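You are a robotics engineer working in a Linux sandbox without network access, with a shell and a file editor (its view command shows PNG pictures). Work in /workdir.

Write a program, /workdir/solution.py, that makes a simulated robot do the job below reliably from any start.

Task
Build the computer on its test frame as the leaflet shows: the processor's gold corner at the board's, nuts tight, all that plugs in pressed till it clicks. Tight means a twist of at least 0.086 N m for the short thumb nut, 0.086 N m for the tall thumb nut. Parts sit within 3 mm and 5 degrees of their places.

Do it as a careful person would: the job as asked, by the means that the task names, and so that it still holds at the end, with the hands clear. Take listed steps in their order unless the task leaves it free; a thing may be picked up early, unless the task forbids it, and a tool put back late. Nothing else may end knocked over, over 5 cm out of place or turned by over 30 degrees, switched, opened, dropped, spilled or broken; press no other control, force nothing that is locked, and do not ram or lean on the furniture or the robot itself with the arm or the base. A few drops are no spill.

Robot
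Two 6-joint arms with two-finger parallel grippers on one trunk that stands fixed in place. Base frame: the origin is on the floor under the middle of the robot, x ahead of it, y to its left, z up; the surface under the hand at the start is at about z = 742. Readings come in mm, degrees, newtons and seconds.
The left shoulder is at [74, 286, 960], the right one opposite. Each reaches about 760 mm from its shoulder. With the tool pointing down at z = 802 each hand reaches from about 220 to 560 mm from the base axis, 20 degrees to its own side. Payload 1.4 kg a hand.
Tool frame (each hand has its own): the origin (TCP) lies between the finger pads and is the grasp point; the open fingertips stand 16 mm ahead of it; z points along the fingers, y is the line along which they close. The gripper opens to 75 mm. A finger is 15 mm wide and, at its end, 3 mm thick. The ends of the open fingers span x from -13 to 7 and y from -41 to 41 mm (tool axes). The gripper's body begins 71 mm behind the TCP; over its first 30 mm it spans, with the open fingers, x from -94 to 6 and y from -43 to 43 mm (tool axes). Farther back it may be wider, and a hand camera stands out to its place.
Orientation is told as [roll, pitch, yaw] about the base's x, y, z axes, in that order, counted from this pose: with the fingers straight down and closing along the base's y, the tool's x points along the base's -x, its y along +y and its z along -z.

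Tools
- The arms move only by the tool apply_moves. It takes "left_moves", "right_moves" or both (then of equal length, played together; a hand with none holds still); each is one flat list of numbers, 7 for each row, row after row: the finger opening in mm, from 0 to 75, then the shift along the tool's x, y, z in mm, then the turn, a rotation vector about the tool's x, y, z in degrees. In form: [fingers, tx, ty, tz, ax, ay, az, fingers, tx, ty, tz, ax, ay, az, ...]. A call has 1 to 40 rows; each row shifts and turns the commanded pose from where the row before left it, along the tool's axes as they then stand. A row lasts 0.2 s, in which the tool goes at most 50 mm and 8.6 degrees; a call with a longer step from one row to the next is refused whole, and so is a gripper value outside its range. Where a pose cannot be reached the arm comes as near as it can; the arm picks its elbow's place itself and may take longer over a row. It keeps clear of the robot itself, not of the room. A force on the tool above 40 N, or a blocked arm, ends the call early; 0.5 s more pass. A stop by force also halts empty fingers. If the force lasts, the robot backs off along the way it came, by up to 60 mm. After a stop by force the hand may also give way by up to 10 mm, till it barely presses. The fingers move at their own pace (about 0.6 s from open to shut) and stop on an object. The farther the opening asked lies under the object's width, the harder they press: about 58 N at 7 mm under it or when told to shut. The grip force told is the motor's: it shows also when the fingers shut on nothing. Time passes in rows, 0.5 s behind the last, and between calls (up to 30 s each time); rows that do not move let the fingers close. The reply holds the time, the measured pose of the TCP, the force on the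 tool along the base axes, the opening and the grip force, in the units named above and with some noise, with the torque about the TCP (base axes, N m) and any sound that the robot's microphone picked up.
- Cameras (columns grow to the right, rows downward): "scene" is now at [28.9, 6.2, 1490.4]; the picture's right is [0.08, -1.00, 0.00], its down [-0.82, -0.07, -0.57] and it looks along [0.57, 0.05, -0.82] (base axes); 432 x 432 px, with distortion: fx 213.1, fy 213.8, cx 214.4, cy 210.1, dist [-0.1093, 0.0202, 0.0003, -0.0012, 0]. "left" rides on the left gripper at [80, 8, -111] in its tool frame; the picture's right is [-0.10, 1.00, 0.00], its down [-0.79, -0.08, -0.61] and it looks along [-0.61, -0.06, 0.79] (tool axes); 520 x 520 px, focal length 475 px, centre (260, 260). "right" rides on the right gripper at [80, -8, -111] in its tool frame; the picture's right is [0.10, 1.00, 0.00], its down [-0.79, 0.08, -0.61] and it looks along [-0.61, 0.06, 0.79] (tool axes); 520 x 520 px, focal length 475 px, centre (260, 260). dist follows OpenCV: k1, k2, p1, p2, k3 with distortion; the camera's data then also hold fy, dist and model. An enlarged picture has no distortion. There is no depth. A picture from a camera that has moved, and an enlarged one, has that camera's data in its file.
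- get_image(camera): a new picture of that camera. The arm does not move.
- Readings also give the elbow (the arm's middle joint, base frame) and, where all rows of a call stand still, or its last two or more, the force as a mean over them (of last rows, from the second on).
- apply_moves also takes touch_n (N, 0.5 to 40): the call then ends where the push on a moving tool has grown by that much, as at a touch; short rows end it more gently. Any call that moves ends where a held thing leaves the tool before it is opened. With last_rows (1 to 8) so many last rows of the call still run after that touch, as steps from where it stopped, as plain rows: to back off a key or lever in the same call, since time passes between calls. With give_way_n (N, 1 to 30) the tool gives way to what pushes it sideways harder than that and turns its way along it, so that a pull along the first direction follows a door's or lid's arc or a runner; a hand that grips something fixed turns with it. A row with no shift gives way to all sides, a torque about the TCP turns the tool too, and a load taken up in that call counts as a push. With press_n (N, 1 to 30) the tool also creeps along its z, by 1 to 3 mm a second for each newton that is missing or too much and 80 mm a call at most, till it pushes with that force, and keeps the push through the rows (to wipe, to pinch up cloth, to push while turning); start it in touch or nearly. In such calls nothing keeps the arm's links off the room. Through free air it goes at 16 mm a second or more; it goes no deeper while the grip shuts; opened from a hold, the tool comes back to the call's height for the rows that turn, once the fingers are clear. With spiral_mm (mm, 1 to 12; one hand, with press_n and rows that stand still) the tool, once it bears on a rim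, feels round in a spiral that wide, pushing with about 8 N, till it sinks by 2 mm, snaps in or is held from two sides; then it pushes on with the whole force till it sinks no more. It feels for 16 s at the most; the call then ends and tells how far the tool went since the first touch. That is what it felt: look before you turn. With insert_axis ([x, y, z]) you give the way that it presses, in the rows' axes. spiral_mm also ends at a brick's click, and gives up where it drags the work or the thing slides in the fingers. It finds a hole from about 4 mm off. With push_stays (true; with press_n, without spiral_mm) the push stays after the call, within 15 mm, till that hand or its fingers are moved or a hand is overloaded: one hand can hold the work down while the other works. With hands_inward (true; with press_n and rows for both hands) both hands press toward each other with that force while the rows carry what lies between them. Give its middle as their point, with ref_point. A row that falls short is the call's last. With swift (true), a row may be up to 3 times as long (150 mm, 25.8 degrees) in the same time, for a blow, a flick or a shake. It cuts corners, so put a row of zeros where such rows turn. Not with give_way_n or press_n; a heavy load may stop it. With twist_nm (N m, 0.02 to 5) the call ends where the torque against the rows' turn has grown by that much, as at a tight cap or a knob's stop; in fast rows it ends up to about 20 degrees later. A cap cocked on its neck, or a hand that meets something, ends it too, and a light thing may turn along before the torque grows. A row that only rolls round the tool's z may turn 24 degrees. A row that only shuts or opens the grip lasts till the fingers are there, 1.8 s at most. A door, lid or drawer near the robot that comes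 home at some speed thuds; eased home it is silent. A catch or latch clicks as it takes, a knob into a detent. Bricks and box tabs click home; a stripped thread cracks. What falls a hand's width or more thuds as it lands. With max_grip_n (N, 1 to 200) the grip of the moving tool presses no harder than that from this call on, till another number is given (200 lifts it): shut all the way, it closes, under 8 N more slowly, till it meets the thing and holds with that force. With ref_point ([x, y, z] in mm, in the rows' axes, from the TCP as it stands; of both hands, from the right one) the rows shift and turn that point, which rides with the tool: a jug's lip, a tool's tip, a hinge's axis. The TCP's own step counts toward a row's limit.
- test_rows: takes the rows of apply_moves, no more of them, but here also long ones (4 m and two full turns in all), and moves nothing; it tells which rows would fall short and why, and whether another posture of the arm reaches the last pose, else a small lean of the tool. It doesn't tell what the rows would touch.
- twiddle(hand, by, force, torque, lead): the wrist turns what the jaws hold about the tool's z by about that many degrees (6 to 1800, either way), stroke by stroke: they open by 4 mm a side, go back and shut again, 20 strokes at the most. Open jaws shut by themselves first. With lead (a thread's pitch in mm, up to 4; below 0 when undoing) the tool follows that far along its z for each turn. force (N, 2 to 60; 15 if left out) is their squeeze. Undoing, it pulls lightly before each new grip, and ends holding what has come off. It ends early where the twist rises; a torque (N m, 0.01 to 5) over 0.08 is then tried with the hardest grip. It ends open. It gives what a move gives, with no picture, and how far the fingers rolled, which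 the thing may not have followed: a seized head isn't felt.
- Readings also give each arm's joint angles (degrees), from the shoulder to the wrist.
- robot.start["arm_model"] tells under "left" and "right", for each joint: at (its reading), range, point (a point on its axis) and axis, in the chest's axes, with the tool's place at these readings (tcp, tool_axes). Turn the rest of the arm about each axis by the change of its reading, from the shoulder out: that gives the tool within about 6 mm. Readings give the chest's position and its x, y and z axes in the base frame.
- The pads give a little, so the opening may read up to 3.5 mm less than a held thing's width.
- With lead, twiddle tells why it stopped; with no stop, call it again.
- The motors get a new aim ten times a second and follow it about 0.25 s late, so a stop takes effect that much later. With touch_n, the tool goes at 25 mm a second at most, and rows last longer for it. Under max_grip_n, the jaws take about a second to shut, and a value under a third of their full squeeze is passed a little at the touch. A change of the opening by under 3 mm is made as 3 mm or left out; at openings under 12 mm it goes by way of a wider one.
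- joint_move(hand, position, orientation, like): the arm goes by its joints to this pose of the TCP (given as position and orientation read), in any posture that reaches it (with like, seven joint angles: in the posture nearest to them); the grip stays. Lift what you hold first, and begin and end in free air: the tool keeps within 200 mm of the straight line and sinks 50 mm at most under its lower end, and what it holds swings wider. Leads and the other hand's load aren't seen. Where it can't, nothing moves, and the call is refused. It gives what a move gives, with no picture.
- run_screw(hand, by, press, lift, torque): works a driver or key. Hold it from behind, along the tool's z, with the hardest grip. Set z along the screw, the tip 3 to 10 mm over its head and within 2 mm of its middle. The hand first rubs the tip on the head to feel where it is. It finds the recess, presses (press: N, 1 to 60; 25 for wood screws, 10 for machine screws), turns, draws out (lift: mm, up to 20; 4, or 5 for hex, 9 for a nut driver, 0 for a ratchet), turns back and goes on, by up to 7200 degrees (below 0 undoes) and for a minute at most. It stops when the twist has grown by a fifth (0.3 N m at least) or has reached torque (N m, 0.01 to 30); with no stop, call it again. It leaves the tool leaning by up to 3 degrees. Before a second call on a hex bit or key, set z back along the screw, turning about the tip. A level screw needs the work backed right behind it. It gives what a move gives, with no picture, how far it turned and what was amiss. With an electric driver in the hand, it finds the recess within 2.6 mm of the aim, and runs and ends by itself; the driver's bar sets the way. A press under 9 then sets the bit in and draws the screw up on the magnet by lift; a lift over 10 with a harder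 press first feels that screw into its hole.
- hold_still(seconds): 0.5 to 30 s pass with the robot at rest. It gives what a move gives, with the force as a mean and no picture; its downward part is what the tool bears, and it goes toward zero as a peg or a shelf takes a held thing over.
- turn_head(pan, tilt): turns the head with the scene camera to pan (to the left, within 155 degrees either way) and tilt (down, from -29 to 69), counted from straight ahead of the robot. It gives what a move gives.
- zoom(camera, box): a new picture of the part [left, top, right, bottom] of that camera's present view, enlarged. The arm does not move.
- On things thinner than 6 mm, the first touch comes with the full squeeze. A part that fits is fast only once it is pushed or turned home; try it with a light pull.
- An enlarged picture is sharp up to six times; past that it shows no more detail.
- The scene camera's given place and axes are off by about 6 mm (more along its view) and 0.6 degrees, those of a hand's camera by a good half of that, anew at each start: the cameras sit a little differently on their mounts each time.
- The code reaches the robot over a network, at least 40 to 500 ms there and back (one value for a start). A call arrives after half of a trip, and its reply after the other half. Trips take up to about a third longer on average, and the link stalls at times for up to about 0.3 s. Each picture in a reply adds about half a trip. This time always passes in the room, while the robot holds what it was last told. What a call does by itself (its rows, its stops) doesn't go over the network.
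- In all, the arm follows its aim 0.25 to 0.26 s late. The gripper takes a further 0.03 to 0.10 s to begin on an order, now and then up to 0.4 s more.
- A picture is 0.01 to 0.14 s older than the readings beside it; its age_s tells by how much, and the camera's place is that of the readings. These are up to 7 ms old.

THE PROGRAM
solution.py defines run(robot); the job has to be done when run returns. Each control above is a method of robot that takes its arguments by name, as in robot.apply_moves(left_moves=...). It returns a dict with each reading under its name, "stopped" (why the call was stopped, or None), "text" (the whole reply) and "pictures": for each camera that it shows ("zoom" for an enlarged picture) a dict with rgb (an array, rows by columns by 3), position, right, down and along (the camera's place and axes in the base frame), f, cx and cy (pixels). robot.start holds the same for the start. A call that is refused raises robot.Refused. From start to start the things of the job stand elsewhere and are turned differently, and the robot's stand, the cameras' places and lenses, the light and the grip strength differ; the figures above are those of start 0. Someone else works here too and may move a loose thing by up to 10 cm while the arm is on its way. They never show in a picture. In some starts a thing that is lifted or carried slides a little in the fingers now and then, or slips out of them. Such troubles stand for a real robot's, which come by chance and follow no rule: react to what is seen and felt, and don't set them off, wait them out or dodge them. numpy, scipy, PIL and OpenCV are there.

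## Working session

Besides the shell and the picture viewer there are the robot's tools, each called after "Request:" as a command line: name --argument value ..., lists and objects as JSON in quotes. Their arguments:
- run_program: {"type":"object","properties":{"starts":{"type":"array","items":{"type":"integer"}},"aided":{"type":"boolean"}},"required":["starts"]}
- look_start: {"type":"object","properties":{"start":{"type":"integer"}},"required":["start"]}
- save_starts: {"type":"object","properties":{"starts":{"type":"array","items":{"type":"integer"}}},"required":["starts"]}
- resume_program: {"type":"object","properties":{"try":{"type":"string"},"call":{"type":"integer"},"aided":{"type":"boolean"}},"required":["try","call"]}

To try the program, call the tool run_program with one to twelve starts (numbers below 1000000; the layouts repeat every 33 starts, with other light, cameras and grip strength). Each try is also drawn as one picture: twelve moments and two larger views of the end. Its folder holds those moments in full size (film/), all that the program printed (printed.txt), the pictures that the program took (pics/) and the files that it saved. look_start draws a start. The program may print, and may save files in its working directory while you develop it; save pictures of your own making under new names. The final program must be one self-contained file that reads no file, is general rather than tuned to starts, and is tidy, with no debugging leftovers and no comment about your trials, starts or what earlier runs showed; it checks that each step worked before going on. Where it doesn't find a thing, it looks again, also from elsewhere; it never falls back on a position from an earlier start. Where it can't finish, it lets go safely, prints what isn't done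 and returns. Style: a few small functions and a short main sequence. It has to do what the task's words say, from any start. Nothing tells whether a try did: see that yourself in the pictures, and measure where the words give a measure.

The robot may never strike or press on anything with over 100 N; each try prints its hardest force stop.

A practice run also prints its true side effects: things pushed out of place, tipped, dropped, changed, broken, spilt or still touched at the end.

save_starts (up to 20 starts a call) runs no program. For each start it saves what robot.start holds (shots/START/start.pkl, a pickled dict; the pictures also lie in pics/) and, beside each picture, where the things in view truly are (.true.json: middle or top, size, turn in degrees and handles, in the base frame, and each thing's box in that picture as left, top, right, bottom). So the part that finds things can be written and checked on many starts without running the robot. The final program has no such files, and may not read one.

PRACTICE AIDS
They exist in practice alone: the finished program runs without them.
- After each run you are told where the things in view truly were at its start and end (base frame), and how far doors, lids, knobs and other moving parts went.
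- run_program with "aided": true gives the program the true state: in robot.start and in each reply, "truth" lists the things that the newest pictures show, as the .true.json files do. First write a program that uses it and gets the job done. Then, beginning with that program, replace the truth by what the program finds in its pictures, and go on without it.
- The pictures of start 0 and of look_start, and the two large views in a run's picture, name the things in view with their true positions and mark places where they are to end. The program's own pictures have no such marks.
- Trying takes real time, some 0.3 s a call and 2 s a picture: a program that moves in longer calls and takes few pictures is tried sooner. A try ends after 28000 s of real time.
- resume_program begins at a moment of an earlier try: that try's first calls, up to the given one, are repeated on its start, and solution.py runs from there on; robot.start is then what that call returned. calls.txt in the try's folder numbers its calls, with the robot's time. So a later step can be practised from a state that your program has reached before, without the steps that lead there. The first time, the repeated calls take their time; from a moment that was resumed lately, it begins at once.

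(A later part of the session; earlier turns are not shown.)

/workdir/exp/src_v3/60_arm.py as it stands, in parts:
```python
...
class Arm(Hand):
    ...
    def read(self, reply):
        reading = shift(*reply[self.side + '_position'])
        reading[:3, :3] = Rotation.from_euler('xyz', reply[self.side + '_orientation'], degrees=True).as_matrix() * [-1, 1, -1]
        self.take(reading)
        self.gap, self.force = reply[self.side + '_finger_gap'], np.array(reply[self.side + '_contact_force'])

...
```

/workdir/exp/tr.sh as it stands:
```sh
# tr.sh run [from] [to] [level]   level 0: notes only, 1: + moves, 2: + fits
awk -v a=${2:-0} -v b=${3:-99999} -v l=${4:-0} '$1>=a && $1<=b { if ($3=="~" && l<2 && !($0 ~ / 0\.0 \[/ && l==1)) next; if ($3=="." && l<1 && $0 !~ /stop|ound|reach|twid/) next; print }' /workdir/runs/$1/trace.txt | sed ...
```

```bash
cd /workdir && cat src/30_vision.py
```

```text
# ---------------------------------------------------------------- seeing: shapes fitted to the edges in pictures

class View:
    """A picture with its camera, that camera's pose and the pose that the robot tells for it."""

    def __init__(self, picture, camera):
        u, _, v = np.linalg.svd(np.stack([picture[k] for k in ('right', 'down', 'along')], 1))
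        self.told = shift(*picture['position'])
        self.told[:3, :3] = u @ v
        self.camera, self.pose = camera, camera.pose()
        self.f, self.centre = picture['f'], np.array([picture['cx'], picture['cy']]) + PIXEL
        self.rgb = cv2.GaussianBlur(np.float32(picture['rgb']), (0, 0), .7)
        self.size = np.array(self.rgb.shape[1::-1])

    def project(self, points):
        p = (points - self.pose[:3, 3]) @ self.pose[:3, :3]
        return self.centre + self.f * p[..., :2] / np.maximum(p[..., 2:], 1.), p[..., 2]

    def rays(self, pixels):
        flat = (np.asarray(pixels) - self.centre) / self.f
        return np.concatenate([flat, np.ones_like(flat[..., :1])], -1) @ self.pose[:3, :3].T

    def on_level(self, pixels, z):
        rays = self.rays(pixels)
        return self.pose[:3, 3] + rays * (z - self.pose[2, 3]) / rays[..., 2:]

    def shows(self, pixels, margin=2):
        return ((pixels > margin) & (pixels < self.size - 1 - margin)).all(-1)


PIXEL = -.5


def read_at(image, pixels):
    return cv2.remap(image, np.float32(pixels), None, cv2.INTER_LINEAR, borderMode=cv2.BORDER_REPLICATE)


def cast(view, scene, pixels):
    """Depth, number of the body and colour that the scene, a list of (solids, pose), shows at these pixels."""
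    rays = view.rays(pixels)
    nearness, owner, colour = np.zeros(len(rays)), np.full(len(rays), -1), np.zeros((len(rays), 3))
    for number, (solids, pose) in enumerate(scene):
        eye, local = apply(inv(pose), view.pose[:3, 3]), rays @ pose[:3, :3]
        corners, depth = view.project(apply(pose, [solid.box for solid in solids]))
        low, high, cut = corners.min(1), corners.max(1), depth.min(1) <= 1
        overlaps = ((low <= pixels.max(0)) & (high >= pixels.min(0))).all(1)
        for k in np.flatnonzero((depth.max(1) > 1) & (cut | overlaps)):
            solid, (u, v) = solids[k], pixels.T
            chosen = np.flatnonzero(cut[k] | (u >= low[k, 0]) & (u <= high[k, 0]) & (v >= low[k, 1]) & (v <= high[k, 1]))
            side = solid.planes[:, :3] @ eye + solid.planes[:, 3] + 1e-9
            if not len(chosen) or side.max() < 0:
                continue
            w = -(solid.planes[:, :3] / side[:, None]) @ local[chosen].T
            front = w[side > 0]
            hit = front.min(0) > np.maximum(w[side < 0].max(0), nearness[chosen])
            up = (solid.planes[side > 0, :3] @ pose[2, :3])[front[:, hit].argmin(0)]
            chosen = chosen[hit]
            nearness[chosen], owner[chosen] = front[:, hit].min(0), number
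            colour[chosen] = solid.colour * (.7 + .3 * up[:, None])
    return 1 / np.maximum(nearness, 1e-5), owner, colour


def outline(view, bodies, others=(), spacing=5.):
    """Points on the bodies' visible edges, with each edge's normal in the picture and the colours on both sides."""
    ends, who = [], []
    for number, (solids, pose) in enumerate(bodies):
        eye = apply(inv(pose), view.pose[:3, 3])
        for solid in solids:
            edge = solid.points[solid.edges]
            front = (solid.faces * (eye - edge[:, :1])).sum(2) > 0
            sharp = (solid.faces[:, 0] * solid.faces[:, 1]).sum(1) < .7
            keep = (front[:, 0] != front[:, 1]) | (front[:, 0] & sharp)
            ends.append(apply(pose, edge[keep]))
            who += [number] * keep.sum()
    ends, who = np.concatenate(ends), np.array(who)
    depth = np.maximum(view.project(ends)[1].mean(1), 60)
    count = np.cumsum(norm(ends[:, 1] - ends[:, 0], axis=1) * view.f / depth / spacing)
    marks = np.arange(.5, count[-1])
    index = np.searchsorted(count, marks)
    part = 1 - (count[index] - marks) / np.diff(count, prepend=0)[index]
    along = ends[index, 1] - ends[index, 0]
    points = ends[index, 0] + part[:, None] * along
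    pixels, depth = view.project(points)
    tangent = view.project(points + .1 * unit(along))[0] - pixels
    keep = view.shows(pixels) & (depth > 20) & (norm(tangent, axis=1) > .03 * view.f / np.maximum(depth, 20))
    if not keep.any():
        return np.zeros((0, 3)), np.zeros((0, 2)), np.zeros((2, 0, 3)), np.zeros(0, bool)
    points, pixels, depth, who = points[keep], pixels[keep], depth[keep], who[index][keep]
    normals = unit(tangent[keep])[:, ::-1] * [1, -1]
    far, owner, colour = (v.reshape(2, len(points), *v.shape[1:]) for v in cast(
        view, list(bodies) + list(others), np.concatenate([pixels - 1.2 * normals, pixels + 1.2 * normals])))
    slack = 1 + 6 * depth / view.f
    hidden = (far < depth - 3 * slack).any(0) | ((owner != who) & (owner >= 0) & (far < depth - slack)).any(0)
    keep = ~hidden & ((owner == who) & (abs(far - depth) < 3 * slack)).any(0) & (norm(colour[1] - colour[0], axis=1) > 8)
    known = (owner >= 0).all(0)
    return points[keep], normals[keep], colour[:, keep], known[keep]


def edge_evidence(view, pixels, normals, colours, known, reach):
    """Along each normal, the offsets of the picture's edges and how well each suits the expected colours."""
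    offsets = np.arange(-reach - 2., reach + 3)
    strip = read_at(view.rgb, pixels[:, None] + offsets[:, None] * normals[:, None])
    change = (strip[:, 2:] - strip[:, :-2]) / (12 + (strip[:, 2:] + strip[:, :-2]).mean(2, keepdims=True) * .06)
    expected = unit(colours[1] - colours[0])[:, None]
    size, fitting = norm(change, axis=2), (change * expected).sum(2)
    strength = np.where(known[:, None], np.maximum(.7 * fitting + .3 * size, .25 * size), size)
    before, here, after = strength[:, :-2], strength[:, 1:-1], strength[:, 2:]
    peak = (here > before) & (here >= after)
    fine = .5 * (after - before) / np.maximum(2 * here - before - after, 1e-6)
    return offsets[2:-2] + peak * fine, peak * here ** 2 / (here ** 2 + .5)


def slopes(view, points, normals, pivot):
    """How far each edge moves in the picture per mm of shift and per degree of turn about the pivot."""
    pixels, depth = view.project(points)
    push = np.c_[view.f * normals, -((pixels - view.centre) * normals).sum(1)] / depth[:, None] @ view.pose[:3, :3].T
    return np.c_[push, np.radians(np.cross(points - pivot, push))]


def fit(view, bodies, others, pivot, spread, reaches, start, spacing):
    """The motion about the pivot that lays the bodies on their edges, its information matrix and each edge's support.

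    The spread is the covariance of that motion beforehand."""
    prior = inv(spread)
    total, information, support = np.zeros(6) if start is None else start, prior, np.zeros(0)
    for reach in reaches:
        motion = about(pivot, total)
        points, normals, colours, known = outline(view, [(s, motion @ p) for s, p in bodies], others, spacing)
        if len(points) < 5:
            return total, prior, np.zeros(0)
        slope = slopes(view, points, normals, pivot + total[:3])
        offsets, quality = edge_evidence(view, view.project(points)[0], normals, colours, known, reach)
        step, rows = np.zeros(6), np.arange(len(points))
        for width in np.geomspace(reach * .7, max(1., reach / 5), 8):
            weight = quality / (1 + ((offsets - (slope @ step)[:, None]) / width) ** 2) ** 2
            best = weight.argmax(1)
            support = weight[rows, best]
            weighted = slope.T * support / (width ** 2 * max(2, len(rows) / 100))
            information = weighted @ slope + prior
            step = np.linalg.solve(information, weighted @ offsets[rows, best] - prior @ total)
        total = np.r_[total[:3] + step[:3], turn_of(turn(*step[3:]) @ turn(*total[3:]))]
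    return total, information, support


def orientation_field(view, blur):
    """Per pixel, the doubled angle of the edge there as a vector that is the longer the clearer the edge."""
    gx, gy = (cv2.Sobel(view.rgb, cv2.CV_32F, *d) / (48 + .24 * view.rgb.mean(2, keepdims=True)) for d in ((1, 0), (0, 1)))
    xx, yy, xy = (gx * gx).sum(2), (gy * gy).sum(2), (gx * gy).sum(2)
    return cv2.GaussianBlur(np.dstack([xx - yy, 2 * xy]) / (xx + yy + 1)[..., None], (0, 0), blur)


def colour_match(seen, expected):
    """From 0 to 1, how well colours agree when light and shade are allowed for."""
    seen, expected = np.log(seen + 25), np.log(expected + 25)
    gap = seen - expected
    level = gap.mean(-1)
    return np.exp(-((gap - level[..., None]) ** 2).sum(-1) / .12 - level ** 2 / .5)


def slide(field, pixels, weights, reach):
    """The mean of weights times field over the pixels, for every shift of them by up to reach."""
    padded = np.pad(field, ((reach, reach), (reach, reach), (0, 0)))
    total = np.zeros((2 * reach + 1, 2 * reach + 1), np.float32)
    for (u, v), w in zip(np.rint(pixels).astype(int), np.float32(weights)):
        total += padded[v:v + 2 * reach + 1, u:u + 2 * reach + 1] @ w
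    return total / max(len(pixels), 1)


def candidates(view, points, normals, pivot, spread, reach, count):
    """The likeliest motions about the pivot, from sliding these edges over the picture and turning them as is most in doubt."""
    field, found = orientation_field(view, 2.), []
    slope = np.array([slopes(view, points, np.tile(d, (len(points), 1)), pivot) for d in np.eye(2)])
    slope, warp = np.concatenate(slope), np.concatenate(slope - slope.mean(1, keepdims=True))
    gain = np.linalg.solve(slope.T @ slope / len(slope) + inv(spread), slope.T / len(slope))
    root = np.linalg.cholesky(spread)
    _, sizes, modes = np.linalg.svd(warp @ root / len(points) ** .5, full_matrices=False)
    notch, turns = root @ modes[0] * 6 / sizes[0], min(int(sizes[0] / 2.4 + .5), 12)
    for start in notch * np.arange(-turns, turns + 1)[:, None]:
        pixels = view.project(apply(about(pivot, start), points))[0]
        seen = view.shows(pixels)
        x, y = (normals[seen] @ turn(z=-start[3:] @ view.pose[:3, 2])[:2, :2]).T
        score = slide(field, pixels[seen], np.c_[x * x - y * y, 2 * x * y], reach)
        for v, u in np.argwhere((score == cv2.dilate(score, np.ones((9, 9)))) & (score > max(.6 * score.max(), 0))):
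            step = start + gain @ np.repeat([u - reach, v - reach], len(points))
            found.append((score[v, u] * (1 - .3 * np.hypot(u - reach, v - reach) ** 2 / reach ** 2), step))
    return [step for _, step in sorted(found, key=lambda f: -f[0])[:count]]


def locate(view, bodies, others, pivot, spread):
    """Like fit, with a search first where the bodies may be more than a few pixels from where they are expected."""
    points, normals, _, _ = outline(view, bodies, others)
    if len(points) < 6:
        return np.zeros(6), inv(spread), np.zeros(0)
    every = slice(None, None, 1 + len(points) // 250)
    slope = slopes(view, points[every], normals[every], pivot)
    reach = int(min(2.8 * np.percentile((slope @ spread * slope).sum(1), 90) ** .5, 110))
    starts = [None] + (candidates(view, points[every], normals[every], pivot, spread, reach, 3) if reach > 8 else [])
    spacing = np.clip(len(points) / 30, 2.5, 7)
    tries = [fit(view, bodies, others, pivot, spread, (8, 5), start, spacing) for start in starts]
    best = max(tries, key=lambda t: t[2].sum() / max(len(t[2]), 3.5 * len(points) / spacing) - .003 * t[0] @ inv(spread) @ t[0])
    return fit(view, bodies, others, pivot, spread, (4, 3), best[0], min(spacing, 4))
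```

```bash
cd /workdir && cat > /tmp/a.py <<'E'
import glob,re
for f in sorted(glob.glob('runs/02[1-3]_start*/trace.txt')):
    L=open(f).read().split('\n')
    for i,l in enumerate(L):
        if 'grasp off' in l:
            fits=[x for x in L[max(0,i-14):i] if x.split()[2]=='~'][-2:]
            sup=[re.search(r'(\S+) \[',x)[1] for x in fits]
            z=float(l.split('[')[1].strip(']').split()[2])
            if '0.0' in sup or 'None' in sup or z>2 or min(map(float,sup))<.33: 
                nxt=[x for x in L[i:i+8] if 'TROUBLE' in x]
                print(f[5:17],l.split()[0],' '.join(fits[-1].split()[4:6]),sup,z,nxt[:1] and nxt[0][-40:])
print()
# first watch of each insertion: supports of the part
for f in sorted(glob.glob('runs/02[1-3]_start*/trace.txt')):
    L=open(f).read().split('\n'); out=[]
    for i,l in enumerate(L):
        if l.split()[2:3]==['off']:
            j=i-1; s=[]
            while L[j].split()[2]=='~': s.append(L[j]); j-=1
            s=[(x.split()[4],re.search(r'(\S+) \[',x)[1]) for x in s[-4:][::-1]]
            s=[v for k,v in s if k not in('frame','left','right')]
            if s and all(v in('0.0','None') for v in s[1::2] or s): out.append((l.split()[0],s))
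    print(f[5:17],out)
E
python /tmp/a.py | cut -c1-600
```

```text
021_start0/t 521 beeper 0.58 ['0.56', '0.58'] 7.4 []
021_start0/t 600 beeper 0.0 ['0.0', '0.0'] 0.1 []
021_start0/t 877 tall thumb ['0.43', '0.41'] 4.5 []
021_start0/t 1278 tall thumb ['0.37', '0.0'] 0.2 []
021_start0/t 1439 cooler fan ['0.36', '0.0'] -0.3 []
021_start9/t 1313 tall thumb ['0.0', '0.0'] -0.2 []
021_start9/t 2044 aerial 0.0 ['0.41', '0.0'] 1.4 []
022_start1/t 212 short thumb ['0.38', '0.26'] -0.8 []
022_start1/t 1410 boot stick ['0.25', '0.32'] -0.8 []
022_start5/t 122 short thumb ['0.44', '0.3'] -1.4 []
022_start5/t 232 short thumb ['0.37', '0.32'] -1.1 E the fingers missed the short thumb nut
022_start5/t 269 short thumb ['0.32', '0.35'] -1.1 []
022_start5/t 947 tall thumb ['0.31', '0.0'] -1.0 []
023_start10/ 418 wireless card ['0.36', '0.32'] -0.2 []
023_start10/ 533 memory module ['0.46', '0.32'] -1.2 []
023_start11/ 521 wireless card ['0.32', '0.33'] -1.1 []
023_start11/ 803 tall thumb ['0.3', '0.31'] -3.6 []
023_start2/t 101 short thumb ['0.46', 'None'] -0.9 []
023_start2/t 125 short thumb ['0.42', '0.32'] -0.9 []
023_start2/t 436 wireless card ['0.0', '0.28'] 0.4 []
023_start2/t 818 cooler fan ['0.44', 'None'] -1.4 []
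023_start2/t 897 graphics card ['0.52', '0.0'] 0.8 []
023_start3/t 275 short thumb ['0.46', '0.46'] 10.2 E the fingers missed the short thumb nut
023_start3/t 311 short thumb ['0.47', '0.46'] 8.3 E the fingers missed the short thumb nut
023_start3/t 358 short thumb ['0.42', '0.46'] 4.3 E the fingers missed the short thumb nut
023_start3/t 644 wireless card ['0.31', '0.24'] -1.2 []
023_start3/t 798 finned cooler ['0.34', '0.31'] -1.9 []

021_start0/t [('286', ['0.43', '0.0']), ('289', ['0.42', '0.0', '0.55']), ('446', ['0.51', '0.0']), ('449', ['0.52', '0.0']), ('535', ['0.41', '0.0', '0.34']), ('538', ['0.44', '0.0', '0.36']), ('541', ['0.43', '0.0', '0.38']), ('544', ['0.44', '0.0', '0.38']), ('551', ['0.34', '0.0', '0.42']), ('557', ['0.45', '0.0', '0.0']), ('562', ['0.46', '0.0', '0.41']), ('565', ['0.45', '0.0', '0.4']), ('568', ['0.46', '0.0', '0.41']), ('571', ['0.46', '0.0', '0.38']), ('574', ['0.45', '0.0', '0.0']), ('577', ['0.47', '0.0', '0.0']), ('580', ['0.46', '0.0', '0.0']), ('700', ['0.4', '0.0']), ('703', ['0.
021_start4/t [('531', ['0.43', '0.0']), ('1241', ['0.41', '0.0'])]
021_start7/t [('67', ['0.0']), ('676', ['0.44', '0.0']), ('708', ['0.48', '0.0']), ('711', ['0.4', '0.0'])]
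021_start9/t [('1495', ['0.55', '0.0']), ('1504', ['0.0', '0.0'])]
022_start1/t [('800', ['0.41', '0.0'])]
022_start11/ []
022_start3/t []
022_start5/t [('784', ['0.34', '0.0']), ('973', ['0.36', '0.0', '0.28'])]
023_start10/ [('615', ['0.36', '0.0']), ('652', ['0.38', '0.0']), ('764', ['0.36', '0.0']), ('863', ['0.43', '0.0'])]
023_start11/ [('662', ['0.4', '0.0']), ('714', ['0.42', '0.0']), ('828', ['0.37', '0.0']), ('926', ['0.35', '0.0'])]
023_start2/t [('572', ['0.0', '0.0']), ('736', ['0.4', '0.0']), ('828', ['0.26', '0.0'])]
023_start3/t [('741', ['0.27', '0.0']), ('806', ['0.3', '0.0']), ('1063', ['0.35', '0.0'])]
```

```bash
cd /workdir && cat > /tmp/a.py <<'E'
import glob,re
n=0
for f in sorted(glob.glob('runs/02[2-3]_start*/trace.txt')):
    L=open(f).read().split('\n'); out=[]; first=False
    for i,l in enumerate(L):
        w=l.split()
        if w[2:3]==['STEP']: name=' '.join(w[4:])
        if w[2:3]==['way']: first=True
        if w[2:3]==['off']:
            j=i-1; s=[]
            while L[j].split()[2]=='~': s.append(L[j]); j-=1
            s=[re.search(r'(\S+) \[',x)[1] for x in s[::-1] if name in x][-2:]
            if s:
                n+=1
                if all(v in('0.0','None') for v in s) or first and len(s)<2: out.append((w[0],name[:8],s,'FIRST'*first))
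            first=False
    print(f[5:17],out)
print(n)
E
python /tmp/a.py | cut -c1-900
```

```text
022_start1/t []
022_start11/ []
022_start3/t []
022_start5/t []
023_start10/ []
023_start11/ []
023_start2/t []
023_start3/t []
681
```

```bash
cd /workdir && W=150 bash exp/tr.sh 023_start2 885 1040 2 | grep -v " frame \| tray \| left [0-9N]\| right [0-9N]" | head -120
```

```text
886 t1796 ~ 886 graphics card 0.57 [-0.1 -0.2 0.1 0 0.1 0.1] 0.1s
886 t1796 way [('left', (60.0), array([9 , 58.6, 38.5]), 20), ('right', (14.5), array([-6.3, 0 , 72.3]), 90)] 7.44 [364.7 -81.6 765.4]
887 t1807  l n25 p[378.5 307.5 808.7] F[2.1 -0.7 -0.3] g70.8
889 t1807 ~ 889 graphics card 0.55 [2.7 -2.2 -1.8 0.4 -0.7 0.4] 0.3s
890 t1809  l n2 p[380.7 309 780.4] F[-0.1 -0.1 3.7] g70.8
891 t1809 ~ 891 graphics card 0.52 [0.4 -1.5 0.6 0 0.2 -0.1] 0.1s
892 t1810  l n1 p[379.4 306.6 780.1] F[0.5 0.7 -1.3] g70.8
893 t1812  l n1 p[382.3 309.5 772.4] F[-5.6 1.4 6] g70.8
894 t1812 ~ 894 graphics card 0.0 [0 0 0 0 0 0] 0.3s
895 t1813  l n1 p[382.4 311.1 771.5] F[0.2 -0.1 5.5] g71.0
896 t1814  l n1 p[382.2 311.3 769.6] F[-5.1 1.5 6.7] g71.0
897 t1815  l n1 p[382.3 311.1 769.5] F[-1.3 0.9 3.9] g71.0
897 t1815 grasp off [2.1 3.9 0.8 1.1 -0.4 0.3]
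898 t1817  l n1 p[383.9 308.6 770.2] F[-1.6 1.1 5] g56.5
899 t1818  l n4 p[381.9 304.9 810.7] F[-1.7 1.1 -4.6] g56.3
900 t1822  l n15 p[319.1 54.6 923.4] F[6.4 0.3 -3.1] g56.3
901 t1822 ~ 901 graphics card 0.0 [0 0 0 0 0 0] 0.3s
902 t1829  r n25 p[343.7 -27.1 1041.1] F[0.2 -1.3 0.2] g26.1
903 t1830  r n4 p[353.1 -7.5 990.2] F[0.8 -0.1 1.9] g26.1
904 t1830 ~ 904 graphics card 0.0 [0 0 0 0 0 -0] 0.3s
905 t1830 ~ 905 graphics card 0.0 [0 0 0 0 0 -0] 0.4s
906 t1833  r n1 p[353 -7.5 990.3] F[0.3 0.4 0.9] g26.1
907 t1835  r n7 p[333.8 -45.8 1082.2] F[-6 -2.9 -7] g26.1
908 t1840  r n25 p[145.7 -518.3 1002.9] F[0.2 -1 0.4] g26.1
908 t1840 TROUBLE the graphics card is not seen in the hand
909 t1842  r n1 p[145.7 -518.3 1002.9] F[1.4 -0.5 0.3] g26.1
909 t1842 way [('left', (57.3), array([11.9, 55.4, 38.5]), 68), ('right', (14.5), array([-6.3, 0 , 72.3]), 26)] 3.48 [364.7 -81.6 765.4]
910 t1844  l n7 p[323.8 51.3 921.6] F[0.2 0.7 -0.6] g56.3
911 t1844 ~ 911 graphics card 0.0 [0 0 0 0 0 -0] 0.4s
912 t1851  r n26 p[349.9 -26.1 1034.6] F[-1.4 -1.2 -1.2] g26.1
913 t1853  r n4 p[356.5 -11.8 989.6] F[-1 -0.3 1.7] g26.1
914 t1853 ~ 914 graphics card 0.0 [0 0 0 0 0 0] 0.3s
915 t1853 ~ 915 graphics card 0.0 [0 0 0 0 0 -0] 0.4s
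916 t1855  r n1 p[356.4 -11.8 989.6] F[-0.3 -0.8 1] g26.1
917 t1857  r n7 p[335.5 -52.7 1081.3] F[-3.3 -0.2 -4.7] g26.1
918 t1863  r n24 p[147.4 -518.8 1001.5] F[1.9 -1.4 0.6] g26.1
918 t1863 TROUBLE the graphics card is not seen in the hand
919 t1864  r n1 p[147.4 -518.8 1001.5] F[1.2 -1.3 1.2] g26.1
919 t1864 way [('left', (57.3), array([11.9, 55.4, 38.5]), 68), ('right', (14.5), array([-6.3, 0 , 72.3]), 26)] 4.57 [364.7 -81.6 765.4]
920 t1866  l n6 p[322.9 52 924.3] F[-0.1 -0.7 -2.1] g56.3
921 t1866 ~ 921 graphics card 0.0 [0 0 0 0 0 0] 0.3s
922 t1873  r n25 p[347.1 -27 1039.7] F[2.8 1.6 0.3] g26.1
923 t1875  r n4 p[356 -9.8 991.6] F[7 4 3.6] g26.1
924 t1875 ~ 924 graphics card 0.0 [0 0 0 0 0 -0] 0.3s
925 t1875 ~ 925 graphics card 0.0 [0 0 0 0 0 0] 0.4s
926 t1877  r n1 p[354.9 -9 991] F[1.2 0.7 0.6] g26.1
927 t1879  r n7 p[332.2 -44.9 1084.5] F[-0.5 0.9 -3.1] g26.1
928 t1885  r n25 p[146.2 -518.9 999.2] F[0.9 -0.4 -0.1] g26.1
928 t1885 TROUBLE the graphics card is not seen in the hand
929 t1886  r n1 p[146.2 -518.9 999.2] F[0.7 0.1 -0.5] g26.1
930 t1891  l n22 p[153.2 523.9 999] F[0.5 0 -3.5] g56.3
941 t1901  r n21 p[288 -76.7 947.1] F[0.7 0.5 0.9] g74.8
942 t1901 ~ 942 main board 0.41 [0 -0.1 0.1 0 0.1 -0] 0.5s
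943 t1909  r n27 p[439 -174.6 868.1] F[0.4 0.5 1.6] g74.8
944 t1909 ~ 944 main board 0.33 [0 0 -0.1 0.1 0 -0] 0.5s
945 t1916  r n22 p[245.1 -326.8 949.8] F[0.8 -0.2 0.4] g74.8
946 t1916 ~ 946 main board 0.33 [-0.3 -2 -5.5 -0.5 0.3 -0] 0.2s
946 t1916 way [('left', (57.3), array([11.9, 55.4, 38.5]), 2), ('right', (14.5), array([-6.3, -2.5, 70.1]), 94)] 4.72 [364.5 -81.7 765.5]
947 t1921  r n12 p[150.6 -522.4 995.4] F[-0.1 1.3 -1.3] g74.8
948 t1926  l n22 p[296.5 52.9 921.5] F[0.7 1.2 -1.3] g56.3
949 t1926 ~ 949 graphics card 0.0 [0 0 0 0 0 0] 0.4s
950 t1933  r n26 p[338.7 -69.6 1001.9] F[0.3 -1.3 1] g24.9
951 t1935  r n4 p[339.8 -29.7 961.7] F[-3.8 -1.4 0.4] g24.9
952 t1935 ~ 952 graphics card 0.0 [0 0 0 0 0 -0] 0.3s
953 t1935 ~ 953 graphics card 0.0 [0 0 0 0 0 -0] 0.4s
954 t1937  r n1 p[339.7 -29.7 961.7] F[-0.5 -0.7 0.2] g24.9
955 t1939  r n7 p[335.5 -102 1027.5] F[-1 0.3 -2.3] g24.9
956 t1944  r n21 p[145.4 -519.5 1003.1] F[1.5 -1.5 -0.4] g24.9
956 t1944 TROUBLE the graphics card is not seen in the hand
957 t1945  r n1 p[145.4 -519.5 1003.1] F[1.5 -1.3 0.4] g24.9
957 t1945 way [('left', (57.3), array([11.9, 55.4, 38.5]), 47), ('right', (14.5), array([-6.3, 6.9, 70.8]), 53)] 4.35 [364.5 -81.7 765.5]
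958 t1948  l n9 p[327.3 41.8 955.7] F[-1.7 1.4 -1.5] g56.3
959 t1948 ~ 959 graphics card 0.0 [0 0 0 0 0 -0] 0.4s
960 t1955  r n24 p[331.4 -43.8 1041.2] F[1.3 0.2 -0.3] g24.9
961 t1956  r n4 p[354.8 -20.7 996] F[0.7 0.2 1.6] g24.9
962 t1956 ~ 962 graphics card 0.0 [0 0 0 0 0 0] 0.3s
963 t1956 ~ 963 graphics card 0.0 [0 0 0 0 0 0] 0.4s
964 t1959  r n1 p[355 -20.5 996.1] F[0.4 -1.1 0.7] g24.9
965 t1961  r n7 p[323.1 -64.6 1080.5] F[-1.8 0.2 -2.5] g24.9
966 t1966  r n23 p[146.4 -519.4 1001.6] F[0.9 -0.3 1.3] g24.9
966 t1966 TROUBLE the graphics card is not seen in the hand
966 t1966 FAILED 13 the graphics card is not seen in the hand
967 t1967  r n1 p[146.4 -519.4 1001.6] F[0.5 0.1 1] g24.9
968 t1972  l n15 p[387.2 310.2 796.7] F[-4.1 0.4 0.4] g56.3
970 t1972 ~ 970 graphics card 0.0 [0 0 0 0 0 0] 0.5s
971 t1975  l n2 p[383.6 308.5 779.3] F[-0.3 -1.4 2.9] g56.3
972 t1976  l n4 p[384.3 308.7 772] F[4.5 -0.9 -1.3] g56.3
973 t1978  l n4 p[384.2 308.5 771.8] F[0.1 -0.5 -2.2] g56.3
974 t1979  l n1 p[382.5 308.1 771.4] F[-2.2 0.5 0.6] g68.1
975 t1981  l n4 p[384.5 306.9 823.3] F[-0.5 -0.2 -2.4] g68.1
976 t1985  l n16 p[155 518.6 1000] F[0.3 -0.4 -1.6] g68.1
976 t1985 STEP 14 power supply
976 t1985 STATE 14
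977 t1990  r n20 p[290.8 -247.7 954.7] F[1.1 0.2 1.1] g74.8
980 t1998  r n32 p[318.7 -477.7 951.1] F[-0.9 1 -1] g74.8
981 t1998 ~ 981 main board 0.34 [0 0.1 -0.1 0 0 -0] 0.3s
982 t1998 ~ 982 power supply 0.58 [-0.2 -0.1 0.3 0.2 0 -0] 0.1s
982 t1998 way [('right', (40), array([0 , -4.1, 69.4]), 50)] 4.33 [398.2 161.7 749.6]
983 t2008  r n21 p[394.5 -350.2 875] F[5.8 -3.2 0.4] g51.0
985 t2008 ~ 985 power supply 0.75 [-0.3 -0.5 0.2 0 -0.3 -0.2] 0.1s
986 t2010  r n2 p[389.5 -349.1 847.9] F[0.1 1.4 2.5] g51.0
987 t2010 ~ 987 power supply 0.53 [0.1 -1.8 0.1 -0.5 0.1 0.2] 0.1s
988 t2012  r n3 p[390 -348.7 816.9] F[-0.6 0.2 3.7] g51.0
989 t2012 ~ 989 power supply 0.53 [-1 -0.1 0.3 -0.2 0 -0] 0.1s
989 t2012 grasp off [0 0.2 -0.9 0.3 0.1 0]
990 t2013  r n1 p[390.7 -349.3 816.7] F[0.5 1.4 1.8] g40.3
991 t2015  r n5 p[390.8 -349.7 862.9] F[-0.1 -0.6 -9.6] g40.3
992 t2022  r n28 p[396.7 163.7 843.4] F[-3.9 -10.5 -5.7] g40.3
993 t2022 ~ 993 main board 0.3 [0.5 -0.1 0 -0.1 -0.1 0] 0.1s
993 t2022 watcher 3.61 [-72.5 310.8 204.3]
994 t2029  l n30 p[350 345 934.1] F[-0.5 0.1 0.1] g75.1
995 t2029 ~ 995 main board 0.45 [0.7 3.6 -0.9 0.1 0.1 0.4] 0.4s
996 t2029 ~ 996 power supply 0.45 [6.9 -1 -3.1 -0.5 0.4 0.6] 0.1s
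997 t2029 ~ 997 power supply 0.74 [-0.5 0.5 -0.1 0.5 0.1 -0.1] 0.1s
997 t2029 off [0.1 -2.7 19.4 1.4 0.7 0.3]
998 t2034  r n1 p[393.6 162 839.3] F[3.6 7.2 -6.7] g40.3
999 t2034 ~ 999 power supply 0.51 [0.9 -5.8 -1 -0.6 0.2 -0.1] 0.3s
1000 t2034 ~ 1000 power supply 0.73 [-0.5 0.7 0.7 0.4 -0.2 -0.1] 0.1s
1000 t2034 off [-2.4 -4.1 20.4 -0.1 0.1 -0.4]
1001 t2037  r n1 p[392.9 165.9 836.6] F[-3.6 -13.3 -5.4] g40.3
```

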